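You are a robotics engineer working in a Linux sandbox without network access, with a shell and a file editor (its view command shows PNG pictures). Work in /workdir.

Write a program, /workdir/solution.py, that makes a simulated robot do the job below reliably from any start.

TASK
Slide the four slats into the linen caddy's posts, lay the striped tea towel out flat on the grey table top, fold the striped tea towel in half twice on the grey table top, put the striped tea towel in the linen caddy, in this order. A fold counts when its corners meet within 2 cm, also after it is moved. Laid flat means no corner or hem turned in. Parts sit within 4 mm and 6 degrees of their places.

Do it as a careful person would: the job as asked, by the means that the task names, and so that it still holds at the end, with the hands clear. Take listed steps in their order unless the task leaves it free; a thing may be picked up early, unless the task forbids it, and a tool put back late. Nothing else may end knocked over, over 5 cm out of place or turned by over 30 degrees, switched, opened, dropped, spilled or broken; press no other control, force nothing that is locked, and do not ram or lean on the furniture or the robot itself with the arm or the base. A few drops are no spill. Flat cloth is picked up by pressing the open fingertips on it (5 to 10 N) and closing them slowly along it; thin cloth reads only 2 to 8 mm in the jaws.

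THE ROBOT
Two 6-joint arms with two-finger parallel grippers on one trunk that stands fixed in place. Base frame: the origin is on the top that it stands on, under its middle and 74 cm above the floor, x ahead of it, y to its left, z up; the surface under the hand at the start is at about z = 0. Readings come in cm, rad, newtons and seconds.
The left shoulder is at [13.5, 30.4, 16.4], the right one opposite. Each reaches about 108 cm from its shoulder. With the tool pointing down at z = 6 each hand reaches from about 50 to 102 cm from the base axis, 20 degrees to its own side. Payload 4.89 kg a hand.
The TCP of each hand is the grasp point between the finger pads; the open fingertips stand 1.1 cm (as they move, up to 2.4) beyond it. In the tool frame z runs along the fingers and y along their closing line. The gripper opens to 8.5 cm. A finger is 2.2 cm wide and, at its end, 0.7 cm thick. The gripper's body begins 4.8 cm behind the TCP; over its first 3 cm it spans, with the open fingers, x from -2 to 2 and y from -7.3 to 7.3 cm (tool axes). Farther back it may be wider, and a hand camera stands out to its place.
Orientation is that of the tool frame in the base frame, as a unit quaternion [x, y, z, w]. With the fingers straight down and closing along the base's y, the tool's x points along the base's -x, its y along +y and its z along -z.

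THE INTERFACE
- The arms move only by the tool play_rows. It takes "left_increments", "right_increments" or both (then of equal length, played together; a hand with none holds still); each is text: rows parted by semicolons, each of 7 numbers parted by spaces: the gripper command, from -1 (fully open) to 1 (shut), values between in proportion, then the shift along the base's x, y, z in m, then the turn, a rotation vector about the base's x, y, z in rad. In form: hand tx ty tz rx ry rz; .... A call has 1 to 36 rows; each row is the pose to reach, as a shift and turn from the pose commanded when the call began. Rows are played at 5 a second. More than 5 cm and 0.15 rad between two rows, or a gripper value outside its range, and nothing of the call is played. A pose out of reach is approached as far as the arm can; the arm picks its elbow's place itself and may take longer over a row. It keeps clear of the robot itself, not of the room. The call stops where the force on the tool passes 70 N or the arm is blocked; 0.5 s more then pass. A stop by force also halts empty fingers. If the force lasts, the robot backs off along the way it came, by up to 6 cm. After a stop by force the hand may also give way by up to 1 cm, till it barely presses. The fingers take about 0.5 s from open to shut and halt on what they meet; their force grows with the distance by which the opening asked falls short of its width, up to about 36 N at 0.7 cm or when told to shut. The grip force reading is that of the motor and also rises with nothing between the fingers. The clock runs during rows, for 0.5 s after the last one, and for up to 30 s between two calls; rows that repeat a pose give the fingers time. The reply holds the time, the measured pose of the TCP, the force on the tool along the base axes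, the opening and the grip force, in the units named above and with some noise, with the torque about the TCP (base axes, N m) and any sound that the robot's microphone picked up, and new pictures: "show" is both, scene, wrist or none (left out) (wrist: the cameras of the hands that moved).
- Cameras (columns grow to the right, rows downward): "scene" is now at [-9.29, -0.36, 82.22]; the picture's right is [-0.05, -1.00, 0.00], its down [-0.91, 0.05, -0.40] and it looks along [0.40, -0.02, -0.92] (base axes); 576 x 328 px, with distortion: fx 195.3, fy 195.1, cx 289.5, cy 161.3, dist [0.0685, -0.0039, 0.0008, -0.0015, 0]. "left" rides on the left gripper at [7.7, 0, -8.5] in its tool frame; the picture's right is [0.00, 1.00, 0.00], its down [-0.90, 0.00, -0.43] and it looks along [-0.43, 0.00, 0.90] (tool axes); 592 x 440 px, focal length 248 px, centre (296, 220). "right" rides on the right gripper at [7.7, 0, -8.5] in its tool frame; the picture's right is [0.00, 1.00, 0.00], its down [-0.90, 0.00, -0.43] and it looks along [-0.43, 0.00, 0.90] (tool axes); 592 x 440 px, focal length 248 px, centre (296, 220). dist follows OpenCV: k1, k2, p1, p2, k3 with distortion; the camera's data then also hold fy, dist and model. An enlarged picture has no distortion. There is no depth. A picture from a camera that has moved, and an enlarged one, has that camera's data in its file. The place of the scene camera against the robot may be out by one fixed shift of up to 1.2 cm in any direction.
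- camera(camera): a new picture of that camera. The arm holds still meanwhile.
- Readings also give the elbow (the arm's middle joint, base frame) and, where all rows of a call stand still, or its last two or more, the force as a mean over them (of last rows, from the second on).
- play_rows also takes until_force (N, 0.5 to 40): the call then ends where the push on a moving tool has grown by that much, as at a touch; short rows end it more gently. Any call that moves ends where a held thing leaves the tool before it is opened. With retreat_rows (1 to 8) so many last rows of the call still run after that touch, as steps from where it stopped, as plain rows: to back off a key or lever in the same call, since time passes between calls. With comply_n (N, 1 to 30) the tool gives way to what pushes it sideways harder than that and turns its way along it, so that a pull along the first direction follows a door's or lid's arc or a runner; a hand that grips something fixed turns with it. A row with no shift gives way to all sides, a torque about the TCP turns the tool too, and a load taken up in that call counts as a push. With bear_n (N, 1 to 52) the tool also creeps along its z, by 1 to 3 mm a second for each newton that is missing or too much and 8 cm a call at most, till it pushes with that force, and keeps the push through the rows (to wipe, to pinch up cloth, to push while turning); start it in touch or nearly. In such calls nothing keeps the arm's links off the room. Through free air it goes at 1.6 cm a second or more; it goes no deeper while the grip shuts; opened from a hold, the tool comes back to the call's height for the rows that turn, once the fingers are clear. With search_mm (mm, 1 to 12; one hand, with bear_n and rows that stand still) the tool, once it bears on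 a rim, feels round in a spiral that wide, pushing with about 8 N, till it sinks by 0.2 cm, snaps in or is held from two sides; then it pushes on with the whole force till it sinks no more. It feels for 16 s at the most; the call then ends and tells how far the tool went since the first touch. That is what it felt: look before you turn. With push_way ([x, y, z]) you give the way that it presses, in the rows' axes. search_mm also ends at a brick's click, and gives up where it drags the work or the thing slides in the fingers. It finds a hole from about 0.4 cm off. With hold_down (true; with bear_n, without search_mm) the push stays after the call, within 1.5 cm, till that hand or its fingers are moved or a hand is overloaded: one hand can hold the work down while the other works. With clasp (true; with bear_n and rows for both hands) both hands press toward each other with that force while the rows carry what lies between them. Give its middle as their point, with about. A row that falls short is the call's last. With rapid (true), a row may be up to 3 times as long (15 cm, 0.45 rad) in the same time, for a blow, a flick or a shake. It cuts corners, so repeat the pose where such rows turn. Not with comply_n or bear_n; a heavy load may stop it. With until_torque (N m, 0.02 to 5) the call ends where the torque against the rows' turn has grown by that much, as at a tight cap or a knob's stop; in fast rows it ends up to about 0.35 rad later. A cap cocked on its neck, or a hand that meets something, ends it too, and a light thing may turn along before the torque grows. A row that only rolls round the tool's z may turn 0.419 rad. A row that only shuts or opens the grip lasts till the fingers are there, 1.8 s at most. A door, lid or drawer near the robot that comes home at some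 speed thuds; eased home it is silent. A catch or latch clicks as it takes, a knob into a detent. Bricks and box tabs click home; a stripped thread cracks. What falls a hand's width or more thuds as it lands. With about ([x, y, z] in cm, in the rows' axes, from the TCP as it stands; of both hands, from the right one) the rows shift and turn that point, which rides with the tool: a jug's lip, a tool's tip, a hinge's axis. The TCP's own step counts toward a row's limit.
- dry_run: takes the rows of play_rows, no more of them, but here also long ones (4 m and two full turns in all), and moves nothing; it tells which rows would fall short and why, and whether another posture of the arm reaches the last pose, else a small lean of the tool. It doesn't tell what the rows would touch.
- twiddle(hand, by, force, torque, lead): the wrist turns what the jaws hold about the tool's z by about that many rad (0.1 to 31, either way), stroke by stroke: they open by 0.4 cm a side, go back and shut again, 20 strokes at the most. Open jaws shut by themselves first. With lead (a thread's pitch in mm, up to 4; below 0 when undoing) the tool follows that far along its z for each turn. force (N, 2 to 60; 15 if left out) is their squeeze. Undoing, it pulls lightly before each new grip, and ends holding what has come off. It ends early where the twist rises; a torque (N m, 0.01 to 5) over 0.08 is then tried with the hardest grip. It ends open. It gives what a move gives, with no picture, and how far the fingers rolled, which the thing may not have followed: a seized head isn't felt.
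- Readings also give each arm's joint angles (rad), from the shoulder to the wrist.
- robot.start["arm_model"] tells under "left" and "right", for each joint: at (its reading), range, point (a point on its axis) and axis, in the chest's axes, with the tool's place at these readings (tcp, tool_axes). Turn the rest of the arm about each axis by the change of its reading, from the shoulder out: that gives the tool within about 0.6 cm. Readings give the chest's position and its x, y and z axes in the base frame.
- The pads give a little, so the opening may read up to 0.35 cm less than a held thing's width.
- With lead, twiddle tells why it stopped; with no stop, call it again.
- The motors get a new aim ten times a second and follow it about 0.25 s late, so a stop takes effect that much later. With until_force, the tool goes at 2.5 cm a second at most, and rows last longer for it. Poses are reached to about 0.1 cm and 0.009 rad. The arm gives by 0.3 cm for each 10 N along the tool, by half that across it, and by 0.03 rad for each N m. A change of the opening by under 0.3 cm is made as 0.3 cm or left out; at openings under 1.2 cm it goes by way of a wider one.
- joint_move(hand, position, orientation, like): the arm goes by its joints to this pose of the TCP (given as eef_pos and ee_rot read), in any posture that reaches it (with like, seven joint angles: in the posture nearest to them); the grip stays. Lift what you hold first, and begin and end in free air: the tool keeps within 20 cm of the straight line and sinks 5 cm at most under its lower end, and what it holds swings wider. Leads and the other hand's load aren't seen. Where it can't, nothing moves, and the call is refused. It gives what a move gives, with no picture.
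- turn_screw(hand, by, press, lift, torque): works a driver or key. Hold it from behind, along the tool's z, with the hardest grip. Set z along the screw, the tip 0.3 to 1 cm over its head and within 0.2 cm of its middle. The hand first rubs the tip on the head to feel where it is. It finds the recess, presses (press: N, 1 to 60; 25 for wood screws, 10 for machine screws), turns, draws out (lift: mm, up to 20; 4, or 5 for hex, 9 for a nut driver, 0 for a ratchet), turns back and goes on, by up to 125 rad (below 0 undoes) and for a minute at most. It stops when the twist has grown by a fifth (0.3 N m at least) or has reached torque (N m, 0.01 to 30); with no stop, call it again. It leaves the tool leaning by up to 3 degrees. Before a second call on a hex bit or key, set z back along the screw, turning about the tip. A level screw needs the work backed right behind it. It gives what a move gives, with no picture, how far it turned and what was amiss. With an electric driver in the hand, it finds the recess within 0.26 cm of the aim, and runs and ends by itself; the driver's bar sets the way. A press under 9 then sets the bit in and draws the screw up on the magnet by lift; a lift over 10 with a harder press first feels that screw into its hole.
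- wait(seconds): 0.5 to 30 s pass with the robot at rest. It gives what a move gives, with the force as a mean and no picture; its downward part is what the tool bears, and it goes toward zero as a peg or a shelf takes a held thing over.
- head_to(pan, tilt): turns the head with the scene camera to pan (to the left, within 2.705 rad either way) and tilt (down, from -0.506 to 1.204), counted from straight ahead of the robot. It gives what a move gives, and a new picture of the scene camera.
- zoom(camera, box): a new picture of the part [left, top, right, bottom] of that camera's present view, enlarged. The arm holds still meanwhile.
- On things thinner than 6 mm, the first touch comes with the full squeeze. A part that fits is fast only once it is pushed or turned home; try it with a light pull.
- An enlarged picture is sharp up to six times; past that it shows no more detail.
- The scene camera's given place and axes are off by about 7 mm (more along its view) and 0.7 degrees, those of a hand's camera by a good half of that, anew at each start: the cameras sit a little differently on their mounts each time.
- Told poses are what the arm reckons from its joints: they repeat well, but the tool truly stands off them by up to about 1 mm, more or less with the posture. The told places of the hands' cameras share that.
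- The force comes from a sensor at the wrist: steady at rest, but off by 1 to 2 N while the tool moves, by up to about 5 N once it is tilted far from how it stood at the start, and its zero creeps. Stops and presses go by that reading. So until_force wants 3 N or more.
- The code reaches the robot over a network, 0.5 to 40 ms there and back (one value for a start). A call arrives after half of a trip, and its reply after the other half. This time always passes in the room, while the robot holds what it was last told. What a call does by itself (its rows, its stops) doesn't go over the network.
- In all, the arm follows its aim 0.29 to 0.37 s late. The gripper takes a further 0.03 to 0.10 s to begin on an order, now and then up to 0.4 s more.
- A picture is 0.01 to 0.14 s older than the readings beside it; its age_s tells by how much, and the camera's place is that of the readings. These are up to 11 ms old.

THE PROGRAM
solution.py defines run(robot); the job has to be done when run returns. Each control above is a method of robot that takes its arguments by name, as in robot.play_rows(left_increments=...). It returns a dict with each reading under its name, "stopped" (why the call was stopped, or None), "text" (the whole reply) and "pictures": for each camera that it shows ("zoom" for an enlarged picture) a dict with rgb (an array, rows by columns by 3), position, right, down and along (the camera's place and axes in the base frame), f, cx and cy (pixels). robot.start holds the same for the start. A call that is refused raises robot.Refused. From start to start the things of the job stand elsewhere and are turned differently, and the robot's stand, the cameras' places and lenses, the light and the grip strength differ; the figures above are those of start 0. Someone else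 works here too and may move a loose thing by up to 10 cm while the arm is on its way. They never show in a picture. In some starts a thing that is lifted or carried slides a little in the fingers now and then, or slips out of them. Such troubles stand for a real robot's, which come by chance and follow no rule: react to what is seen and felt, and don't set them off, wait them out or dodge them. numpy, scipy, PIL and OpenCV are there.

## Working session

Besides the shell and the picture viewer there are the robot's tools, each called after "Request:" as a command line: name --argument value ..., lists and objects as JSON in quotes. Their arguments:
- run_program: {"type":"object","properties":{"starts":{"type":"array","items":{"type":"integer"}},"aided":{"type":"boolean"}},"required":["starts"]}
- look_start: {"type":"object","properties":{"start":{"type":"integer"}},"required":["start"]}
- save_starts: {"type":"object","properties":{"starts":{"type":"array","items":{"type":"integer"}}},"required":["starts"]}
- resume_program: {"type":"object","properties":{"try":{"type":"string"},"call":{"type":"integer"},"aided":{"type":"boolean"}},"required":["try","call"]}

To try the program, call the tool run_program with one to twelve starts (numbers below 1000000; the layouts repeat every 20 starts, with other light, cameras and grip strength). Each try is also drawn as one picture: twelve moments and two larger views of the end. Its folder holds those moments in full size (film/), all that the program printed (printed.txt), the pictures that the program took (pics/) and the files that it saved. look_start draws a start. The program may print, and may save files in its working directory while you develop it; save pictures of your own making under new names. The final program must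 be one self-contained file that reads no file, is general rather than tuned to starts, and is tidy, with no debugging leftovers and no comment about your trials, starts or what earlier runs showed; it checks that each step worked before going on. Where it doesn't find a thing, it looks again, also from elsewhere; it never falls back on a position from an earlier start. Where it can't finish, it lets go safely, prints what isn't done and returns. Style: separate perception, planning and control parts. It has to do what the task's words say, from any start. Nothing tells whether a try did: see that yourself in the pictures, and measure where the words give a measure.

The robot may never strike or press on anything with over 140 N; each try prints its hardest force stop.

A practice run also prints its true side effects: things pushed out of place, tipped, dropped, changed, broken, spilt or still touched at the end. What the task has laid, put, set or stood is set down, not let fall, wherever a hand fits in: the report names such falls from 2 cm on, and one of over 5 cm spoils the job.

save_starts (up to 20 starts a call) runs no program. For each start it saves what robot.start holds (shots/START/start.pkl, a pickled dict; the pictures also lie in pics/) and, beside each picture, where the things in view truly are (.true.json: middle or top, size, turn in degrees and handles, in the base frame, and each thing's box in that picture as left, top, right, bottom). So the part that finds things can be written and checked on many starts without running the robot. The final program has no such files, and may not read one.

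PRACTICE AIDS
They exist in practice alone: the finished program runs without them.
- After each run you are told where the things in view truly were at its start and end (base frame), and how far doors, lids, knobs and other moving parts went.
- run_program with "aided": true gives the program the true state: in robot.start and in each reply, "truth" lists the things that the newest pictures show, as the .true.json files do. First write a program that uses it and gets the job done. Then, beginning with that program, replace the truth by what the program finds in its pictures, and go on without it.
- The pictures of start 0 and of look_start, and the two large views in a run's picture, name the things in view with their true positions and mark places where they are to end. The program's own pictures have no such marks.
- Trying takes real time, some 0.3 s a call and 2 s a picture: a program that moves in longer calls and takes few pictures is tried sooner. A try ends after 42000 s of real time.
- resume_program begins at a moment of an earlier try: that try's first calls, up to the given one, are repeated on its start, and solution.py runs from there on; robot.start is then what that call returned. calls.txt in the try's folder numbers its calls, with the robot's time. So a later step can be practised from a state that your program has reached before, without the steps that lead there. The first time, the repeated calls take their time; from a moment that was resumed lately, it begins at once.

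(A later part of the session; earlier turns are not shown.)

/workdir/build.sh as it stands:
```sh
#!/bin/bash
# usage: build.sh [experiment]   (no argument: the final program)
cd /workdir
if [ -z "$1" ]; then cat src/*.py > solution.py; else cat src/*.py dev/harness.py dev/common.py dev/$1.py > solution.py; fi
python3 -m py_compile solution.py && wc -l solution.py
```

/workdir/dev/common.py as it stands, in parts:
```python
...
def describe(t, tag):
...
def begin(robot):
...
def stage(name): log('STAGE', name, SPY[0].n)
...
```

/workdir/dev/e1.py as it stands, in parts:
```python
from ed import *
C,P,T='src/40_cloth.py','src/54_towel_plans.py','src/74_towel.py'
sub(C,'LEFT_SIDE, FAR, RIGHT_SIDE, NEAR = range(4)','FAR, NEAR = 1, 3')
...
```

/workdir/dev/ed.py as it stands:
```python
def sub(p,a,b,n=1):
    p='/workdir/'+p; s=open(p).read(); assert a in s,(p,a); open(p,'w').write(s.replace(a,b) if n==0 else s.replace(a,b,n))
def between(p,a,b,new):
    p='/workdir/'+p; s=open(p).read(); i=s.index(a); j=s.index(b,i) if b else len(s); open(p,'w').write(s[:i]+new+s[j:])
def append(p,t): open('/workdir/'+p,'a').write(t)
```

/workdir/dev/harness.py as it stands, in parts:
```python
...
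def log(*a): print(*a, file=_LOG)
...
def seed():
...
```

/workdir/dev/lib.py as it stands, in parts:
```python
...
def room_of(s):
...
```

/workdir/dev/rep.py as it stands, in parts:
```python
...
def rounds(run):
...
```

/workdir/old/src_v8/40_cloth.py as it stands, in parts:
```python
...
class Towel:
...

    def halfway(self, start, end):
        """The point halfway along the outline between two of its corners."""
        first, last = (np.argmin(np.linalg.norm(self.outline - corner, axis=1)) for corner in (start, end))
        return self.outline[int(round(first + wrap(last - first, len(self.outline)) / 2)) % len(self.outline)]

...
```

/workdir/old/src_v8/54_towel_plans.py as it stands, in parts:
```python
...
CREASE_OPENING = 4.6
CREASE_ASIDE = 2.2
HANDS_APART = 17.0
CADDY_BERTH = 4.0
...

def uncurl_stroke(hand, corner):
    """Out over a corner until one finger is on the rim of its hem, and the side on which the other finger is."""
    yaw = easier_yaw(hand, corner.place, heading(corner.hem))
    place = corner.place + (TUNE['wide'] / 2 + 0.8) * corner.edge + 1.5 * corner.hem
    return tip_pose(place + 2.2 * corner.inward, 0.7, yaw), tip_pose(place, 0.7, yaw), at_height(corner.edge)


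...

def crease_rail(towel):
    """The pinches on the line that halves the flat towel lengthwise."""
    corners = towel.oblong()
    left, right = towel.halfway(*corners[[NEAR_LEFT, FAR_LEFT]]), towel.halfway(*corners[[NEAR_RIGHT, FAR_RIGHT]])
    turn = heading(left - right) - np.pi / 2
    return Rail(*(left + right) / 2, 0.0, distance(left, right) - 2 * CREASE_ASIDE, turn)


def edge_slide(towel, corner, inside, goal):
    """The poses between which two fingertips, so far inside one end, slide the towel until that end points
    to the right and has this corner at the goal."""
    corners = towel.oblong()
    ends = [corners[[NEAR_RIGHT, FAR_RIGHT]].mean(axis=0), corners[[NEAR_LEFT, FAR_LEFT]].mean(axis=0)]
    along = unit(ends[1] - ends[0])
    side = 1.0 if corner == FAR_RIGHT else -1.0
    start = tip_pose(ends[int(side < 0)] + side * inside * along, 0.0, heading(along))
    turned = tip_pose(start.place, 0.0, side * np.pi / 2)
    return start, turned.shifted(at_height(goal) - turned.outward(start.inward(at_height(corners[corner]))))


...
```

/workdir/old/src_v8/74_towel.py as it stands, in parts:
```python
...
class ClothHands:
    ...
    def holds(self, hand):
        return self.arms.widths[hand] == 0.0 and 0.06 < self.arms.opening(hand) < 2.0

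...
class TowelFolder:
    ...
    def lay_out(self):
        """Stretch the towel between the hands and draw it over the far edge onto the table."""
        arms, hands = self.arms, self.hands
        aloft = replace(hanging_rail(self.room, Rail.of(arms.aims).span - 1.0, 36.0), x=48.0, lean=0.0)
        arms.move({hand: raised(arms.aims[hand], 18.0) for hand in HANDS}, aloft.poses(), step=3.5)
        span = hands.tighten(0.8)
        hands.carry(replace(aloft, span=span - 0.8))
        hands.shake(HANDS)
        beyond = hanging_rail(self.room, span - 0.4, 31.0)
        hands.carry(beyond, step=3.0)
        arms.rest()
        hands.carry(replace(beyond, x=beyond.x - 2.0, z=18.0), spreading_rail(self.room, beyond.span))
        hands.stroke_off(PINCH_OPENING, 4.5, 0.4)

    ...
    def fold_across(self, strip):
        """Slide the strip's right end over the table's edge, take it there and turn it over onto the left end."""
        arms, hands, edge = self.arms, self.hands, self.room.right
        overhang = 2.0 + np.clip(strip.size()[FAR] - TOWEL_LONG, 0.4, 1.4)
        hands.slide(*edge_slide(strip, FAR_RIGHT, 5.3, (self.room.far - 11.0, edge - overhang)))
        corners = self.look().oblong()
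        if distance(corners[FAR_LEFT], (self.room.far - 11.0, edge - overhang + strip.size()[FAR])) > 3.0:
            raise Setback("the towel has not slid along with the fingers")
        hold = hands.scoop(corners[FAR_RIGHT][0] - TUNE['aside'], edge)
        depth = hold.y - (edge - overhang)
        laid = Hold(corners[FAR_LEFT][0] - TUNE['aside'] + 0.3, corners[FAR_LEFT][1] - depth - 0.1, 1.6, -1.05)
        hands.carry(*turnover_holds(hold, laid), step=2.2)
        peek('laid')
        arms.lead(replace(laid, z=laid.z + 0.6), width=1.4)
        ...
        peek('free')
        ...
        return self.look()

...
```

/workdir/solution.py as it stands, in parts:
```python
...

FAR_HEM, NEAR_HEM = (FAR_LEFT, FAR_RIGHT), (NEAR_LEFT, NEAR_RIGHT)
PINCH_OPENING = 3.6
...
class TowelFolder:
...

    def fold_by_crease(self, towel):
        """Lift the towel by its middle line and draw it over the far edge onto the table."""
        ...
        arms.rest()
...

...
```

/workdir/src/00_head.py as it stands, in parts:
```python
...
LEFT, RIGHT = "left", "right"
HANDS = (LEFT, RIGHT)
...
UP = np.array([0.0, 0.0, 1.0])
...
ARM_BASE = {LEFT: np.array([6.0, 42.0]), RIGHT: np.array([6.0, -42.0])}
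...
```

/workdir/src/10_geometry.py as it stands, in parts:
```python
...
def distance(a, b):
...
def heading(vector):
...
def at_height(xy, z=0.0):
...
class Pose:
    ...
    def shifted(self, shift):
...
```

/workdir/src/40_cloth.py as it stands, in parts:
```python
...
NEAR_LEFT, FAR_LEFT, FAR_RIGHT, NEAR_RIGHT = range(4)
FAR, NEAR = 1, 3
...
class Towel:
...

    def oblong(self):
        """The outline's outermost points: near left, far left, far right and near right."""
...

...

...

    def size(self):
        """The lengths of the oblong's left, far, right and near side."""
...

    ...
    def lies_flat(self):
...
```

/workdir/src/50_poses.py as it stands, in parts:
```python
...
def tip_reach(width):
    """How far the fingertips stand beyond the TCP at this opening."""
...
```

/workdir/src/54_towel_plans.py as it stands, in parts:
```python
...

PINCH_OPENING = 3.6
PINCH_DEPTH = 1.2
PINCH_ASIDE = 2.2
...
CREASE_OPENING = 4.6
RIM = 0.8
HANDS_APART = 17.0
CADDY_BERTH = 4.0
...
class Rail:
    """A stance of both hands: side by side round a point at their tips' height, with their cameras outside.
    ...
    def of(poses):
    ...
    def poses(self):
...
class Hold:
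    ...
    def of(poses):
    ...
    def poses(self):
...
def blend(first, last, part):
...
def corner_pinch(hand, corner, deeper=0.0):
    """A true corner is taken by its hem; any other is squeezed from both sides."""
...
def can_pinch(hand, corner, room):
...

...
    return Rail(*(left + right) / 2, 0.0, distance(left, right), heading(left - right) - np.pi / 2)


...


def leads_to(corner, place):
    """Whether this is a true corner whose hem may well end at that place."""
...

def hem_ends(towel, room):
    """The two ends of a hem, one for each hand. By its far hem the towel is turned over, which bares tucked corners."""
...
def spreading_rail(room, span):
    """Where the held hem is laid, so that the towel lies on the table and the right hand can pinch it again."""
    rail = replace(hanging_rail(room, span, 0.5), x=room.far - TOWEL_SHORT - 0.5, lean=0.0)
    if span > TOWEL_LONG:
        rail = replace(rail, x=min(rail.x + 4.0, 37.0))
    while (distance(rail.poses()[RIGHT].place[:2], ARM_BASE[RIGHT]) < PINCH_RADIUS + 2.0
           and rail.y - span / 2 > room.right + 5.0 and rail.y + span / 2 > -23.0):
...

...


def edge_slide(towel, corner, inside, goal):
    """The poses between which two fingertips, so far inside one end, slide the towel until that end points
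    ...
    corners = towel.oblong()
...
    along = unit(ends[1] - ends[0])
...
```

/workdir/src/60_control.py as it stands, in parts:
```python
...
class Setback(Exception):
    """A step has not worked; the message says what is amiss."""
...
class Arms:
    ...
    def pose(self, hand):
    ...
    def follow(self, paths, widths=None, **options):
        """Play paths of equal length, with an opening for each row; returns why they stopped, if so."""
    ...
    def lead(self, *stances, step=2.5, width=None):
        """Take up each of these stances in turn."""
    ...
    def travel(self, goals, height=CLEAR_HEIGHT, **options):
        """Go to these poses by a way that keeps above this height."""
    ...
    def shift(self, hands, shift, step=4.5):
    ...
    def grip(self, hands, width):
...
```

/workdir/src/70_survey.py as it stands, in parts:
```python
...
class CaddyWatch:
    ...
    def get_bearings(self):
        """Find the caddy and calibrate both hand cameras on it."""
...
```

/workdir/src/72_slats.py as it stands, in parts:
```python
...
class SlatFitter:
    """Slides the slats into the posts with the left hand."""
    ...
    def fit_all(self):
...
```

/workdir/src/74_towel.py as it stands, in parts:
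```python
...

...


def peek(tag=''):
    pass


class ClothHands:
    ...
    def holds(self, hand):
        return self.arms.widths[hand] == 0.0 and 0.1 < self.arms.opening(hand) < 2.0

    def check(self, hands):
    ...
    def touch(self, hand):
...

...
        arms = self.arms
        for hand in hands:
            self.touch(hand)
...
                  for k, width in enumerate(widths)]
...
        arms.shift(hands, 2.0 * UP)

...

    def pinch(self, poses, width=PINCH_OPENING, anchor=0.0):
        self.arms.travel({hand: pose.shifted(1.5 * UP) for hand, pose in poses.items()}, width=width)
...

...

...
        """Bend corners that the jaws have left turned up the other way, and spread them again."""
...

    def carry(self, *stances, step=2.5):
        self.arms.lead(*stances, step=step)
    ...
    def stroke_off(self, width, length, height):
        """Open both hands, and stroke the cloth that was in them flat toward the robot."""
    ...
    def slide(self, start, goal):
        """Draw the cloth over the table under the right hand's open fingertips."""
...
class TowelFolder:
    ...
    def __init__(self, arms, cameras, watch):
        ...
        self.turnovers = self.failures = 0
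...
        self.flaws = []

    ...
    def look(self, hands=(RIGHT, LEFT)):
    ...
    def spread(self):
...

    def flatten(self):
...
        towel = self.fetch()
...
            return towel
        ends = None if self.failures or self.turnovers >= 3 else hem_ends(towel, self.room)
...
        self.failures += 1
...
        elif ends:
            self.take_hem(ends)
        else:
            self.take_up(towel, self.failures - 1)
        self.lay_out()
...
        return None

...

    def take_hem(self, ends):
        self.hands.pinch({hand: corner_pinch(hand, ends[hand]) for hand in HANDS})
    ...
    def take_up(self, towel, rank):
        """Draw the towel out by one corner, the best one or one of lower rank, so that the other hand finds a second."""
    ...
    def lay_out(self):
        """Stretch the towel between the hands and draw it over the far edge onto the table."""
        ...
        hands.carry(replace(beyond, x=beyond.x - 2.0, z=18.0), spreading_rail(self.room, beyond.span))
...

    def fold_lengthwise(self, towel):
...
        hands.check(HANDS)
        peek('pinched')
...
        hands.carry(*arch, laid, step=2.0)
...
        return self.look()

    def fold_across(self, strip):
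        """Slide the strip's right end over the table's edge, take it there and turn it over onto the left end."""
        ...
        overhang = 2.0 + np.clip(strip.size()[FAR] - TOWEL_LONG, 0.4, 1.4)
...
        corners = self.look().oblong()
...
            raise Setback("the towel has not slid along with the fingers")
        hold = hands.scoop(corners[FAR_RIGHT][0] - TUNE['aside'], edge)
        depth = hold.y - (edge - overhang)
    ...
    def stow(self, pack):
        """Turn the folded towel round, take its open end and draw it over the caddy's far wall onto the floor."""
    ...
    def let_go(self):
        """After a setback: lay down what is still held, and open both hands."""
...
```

```bash
cd /workdir/dev && cat > e.py <<'EOF'
from ed import *
T='src/74_towel.py'; P='src/54_towel_plans.py'; C='src/40_cloth.py'
sub(T,'0.06 < self.arms.opening','0.1 < self.arms.opening')
between(T,'    def gather(self','    def carry(self','''    def gather(self, hands, widths, anchor, press=0.2):
        """Press the open fingertips on the cloth through these openings; the finger on the anchor's side stays put."""
        arms = self.arms
        for hand in hands:
            self.touch(hand)
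        shifts = [(tip_reach(width) - tip_reach(widths[0]) - press + 0.02 * (k % 2)) * UP + (widths[0] - width) / 2 * anchor
                  for k, width in enumerate(widths)]
        arms.follow({hand: [arms.aims[hand].shifted(shift) for shift in shifts] for hand in hands}, dict.fromkeys(hands, widths))
        arms.shift(hands, 2.0 * UP)

    def close(self, hands, width, anchor=0.0):
        """Take up the cloth between the open fingers; tells whether they hold it."""
        self.gather(hands, np.r_[np.arange(width, 2.6, -0.45), 2.1, 1.4, 0.0], anchor)
        return all(map(self.holds, hands))

    def pinch(self, poses, width=PINCH_OPENING, anchor=0.0):
        self.arms.travel({hand: pose.shifted(1.5 * UP) for hand, pose in poses.items()}, width=width)
        return self.close(poses, width, anchor)

    def stroke_out(self, hem, aside, width):
        """Stroke out over a hem's corners, which may stand up, until each outer finger is on their rim."""
        start, end = (replace(hem_rail(hem, aside + more, RIM + width / 2 + more), z=0.7) for more in (1.6, 0.0))
        self.arms.travel(start.poses(), height=10.0, width=width)
        self.arms.lead(end, step=1.2)

    def uncurl(self, hem):
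        """Bend corners that the jaws have left turned up the other way, and spread them again."""
        self.stroke_out(hem, 1.5, PINCH_OPENING)
        widths = np.linspace(PINCH_OPENING, 1.3, 6)
        self.gather(HANDS, np.r_[widths, widths[-2::-1]], at_height(hem[LEFT].edge), 0.14)

''')
between(T,'    def flatten(self','    def take_hem','''    def flatten(self):
        """Bring the towel one step nearer to lying flat; returns it once it does, with its corners ready to be taken."""
        towel = self.fetch()
        flat = towel.lies_flat() and can_fold(towel, self.room)
        tidied, self.tidied = self.tidied, False
        if flat and tidied:
            return towel
        ends = None if self.failures or self.turnovers >= 3 else hem_ends(towel, self.room)
        self.turnovers = self.turnovers + 1 if ends and not flat else 0
        self.failures += 1
        if flat and self.failures < 3:
            self.take_flat(towel)
        elif ends:
            self.take_hem(ends)
        else:
            self.take_up(towel, self.failures - 1)
        self.lay_out()
        self.failures, self.tidied = 0, flat
        return None

    def take_flat(self, towel):
        """Uncurl the near corners, and take the far ones so that they stand up a little when they are laid down."""
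        self.hands.uncurl(towel.hem(NEAR))
        self.hands.stroke_out(towel.hem(FAR), PINCH_ASIDE, TUNE['rim'])
        self.hands.close(HANDS, TUNE['rim'])
        self.hands.check(HANDS)

''')
sub(T,'        self.last_attempt = False\n','        self.tidied = self.last_attempt = False\n')
sub(T,'hands.stroke_off(PINCH_OPENING, 4.5, 0.4)',"hands.stroke_off(PINCH_OPENING, 5.0, TUNE['off'])")
between(T,'    def fold_by_crease','    def fold_across','''    def fold_lengthwise(self, towel):
        """Take the near hem by its raised corners and lay it on the far one."""
        arms, hands, near = self.arms, self.hands, towel.hem(NEAR)
        hands.pinch(hem_rail(near, PINCH_ASIDE, 0.5).poses(), anchor=at_height(near[LEFT].edge))
        hands.check(HANDS)
        peek('pinched')
        *arch, laid = folding_rails(Rail.of(arms.aims), towel.hem(FAR))
        hands.carry(*arch, laid, step=2.0)
        arms.grip(HANDS, 1.6)
        arms.lead(replace(laid, x=laid.x + 4.0, lean=-0.15), replace(laid, x=laid.x + 4.0, z=6.0, lean=0.0), step=1.2)
        return self.look()

''')
between(T,'        hands.slide(*edge_slide(strip','        hold = hands.scoop','''        hands.slide(*edge_slide(strip, FAR_RIGHT, 5.3, (strip.oblong()[FAR_LEFT][0], edge - overhang)))
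        corners = self.look().oblong()
        if abs(corners[FAR_LEFT][1] - (edge - overhang + strip.size()[FAR])) > 2.0:
            raise Setback("the towel has not slid along with the fingers")
''')
sub(T,"TUNE['aside'] + 0.3","TUNE['aside']")
between(T,'TUNE = dict','\n\n\ndef peek',"TUNE = dict(aside=4.7, stow_aside=3.9, over=1.5, rim=3.0, off=0.4)")
between(P,'FAR_HEM, NEAR_HEM','PINCH_OPENING = ','')
sub(P,'CREASE_ASIDE = 2.2\n','RIM = 0.8\n')
between(P,'def uncurl_stroke','def leads_to','''def hem_rail(hem, aside, depth):
    """The stance over a hem's corners, so far from its ends and so far inside it."""
    left, right = (hem[hand].place + aside * hem[hand].hem + depth * hem[hand].edge for hand in HANDS)
    return Rail(*(left + right) / 2, 0.0, distance(left, right), heading(left - right) - np.pi / 2)


def can_fold(towel, room):
    return all(can_pinch(hand, corner, room) for side in (FAR, NEAR) for hand, corner in towel.hem(side).items())


''')
between(P,'def crease_rail','def edge_slide','''def folding_rails(held, far_hem):
    """The arch on which the near hem is laid on the far one; fingers that lean back leave its corners flat."""
    laid = replace(hem_rail(far_hem, PINCH_ASIDE, 2.6), z=1.6, span=held.span, lean=-0.25)
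    return [replace(blend(held, laid, part), z=height) for part, height in ((0.2, 7.0), (0.5, 11.5), (0.8, 8.0))] + [laid]


''')
sub(P,"ends = [corners[[NEAR_RIGHT, FAR_RIGHT]].mean(axis=0), corners[[NEAR_LEFT, FAR_LEFT]].mean(axis=0)]","ends = 0.42 * corners[[NEAR_RIGHT, NEAR_LEFT]] + 0.58 * corners[[FAR_RIGHT, FAR_LEFT]]")
sub(C,'    def size(self):','''    def hem(self, side):
        """The corners of the far or the near hem, one for each hand."""
        return dict(zip(HANDS, map(self.squared, (FAR_LEFT, FAR_RIGHT) if side == FAR else (NEAR_LEFT, NEAR_RIGHT))))

    def size(self):''')
between(C,'    def halfway','    def oblong','')
EOF
python3 e.py && python3 smoke7.py && cat > y7.py <<'EOF'
T0 = time.time()
class TooSlow(Exception): pass
def go(robot):
    arms, cams, watch, f = begin(robot)
    watch.get_bearings()
    for h in HANDS: log('CORR', h, *cams.corrections[h])
    fitter = SlatFitter(arms, cams, watch); fitter.fit_all(); log('CADDY', *watch.caddy.pose.place, watch.caddy.pose.yaw); stage('slats')
    fetch = f.fetch
    def timed(*a):
        if time.time() - T0 > 50 * 60: raise TooSlow()
        return fetch(*a)
    f.fetch = timed
    for k in range(5):
        TUNE.update(rim=[3.0, 3.6][(seed() + k) % 2], off=[0.4, 0.7][(seed() // 2 + k) % 2])
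        log('TEST', TUNE)
        try:
            t = f.spread(); stage('flat')
            t = f.fold_lengthwise(t); stage('fold1')
            t = f.fold_across(t); stage('fold2')
            t = f.stow(t); t and describe(t, 'caddy'); stage('stowed')
            return
        except Setback as e:
            print('ROUND FAILED', e); log('SETBACK', e); f.let_go()
        except TooSlow:
            return
EOF
cd .. && ./build.sh y7
```

```text
far left [np.float64(69.259), np.float64(-10.349999999999998), np.float64(33.422000000000004)]
far left [np.float64(69.259), np.float64(-10.349999999999998), np.float64(33.422000000000004)]
far left [np.float64(69.259), np.float64(-10.349999999999998), np.float64(33.422000000000004)]
far left [np.float64(69.259), np.float64(-10.350000000000009), np.float64(33.422000000000004)]
far left [np.float64(69.259), np.float64(-10.350000000000012), np.float64(33.422000000000004)]
far left [np.float64(69.259), np.float64(-10.350000000000012), np.float64(33.422000000000004)]
far left [np.float64(69.259), np.float64(-10.350000000000012), np.float64(33.422000000000004)]
far left [np.float64(69.259), np.float64(-10.350000000000023), np.float64(33.422000000000004)]
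far left [np.float64(69.259), np.float64(-10.350000000000026), np.float64(33.422000000000004)]
far left [np.float64(69.259), np.float64(-10.350000000000026), np.float64(33.422000000000004)]
far left [np.float64(69.259), np.float64(-10.350000000000026), np.float64(33.422000000000004)]
far left [np.float64(69.259), np.float64(-10.350000000000037), np.float64(33.422000000000004)]
far left [np.float64(69.259), np.float64(-10.35000000000004), np.float64(33.422000000000004)]
far left [np.float64(69.259), np.float64(-10.35000000000004), np.float64(33.422000000000004)]
far left [np.float64(69.259), np.float64(-10.35000000000004), np.float64(33.422000000000004)]
far left [np.float64(69.259), np.float64(-10.350000000000051), np.float64(33.422000000000004)]
2166 solution.py
Traceback (most recent call last):
  File "/workdir/dev/smoke7.py", line 7, in <module>
    t=f.spread(); print(rb.t)
  File "/workdir/src/74_towel.py", line 199, in spread
    return keep_trying(self.flatten, self.let_go, 16, "the towel doesn't come to lie flat")
  File "/workdir/src/60_control.py", line 28, in keep_trying
    raise Setback(failure)
lib.Setback: the towel doesn't come to lie flat
```

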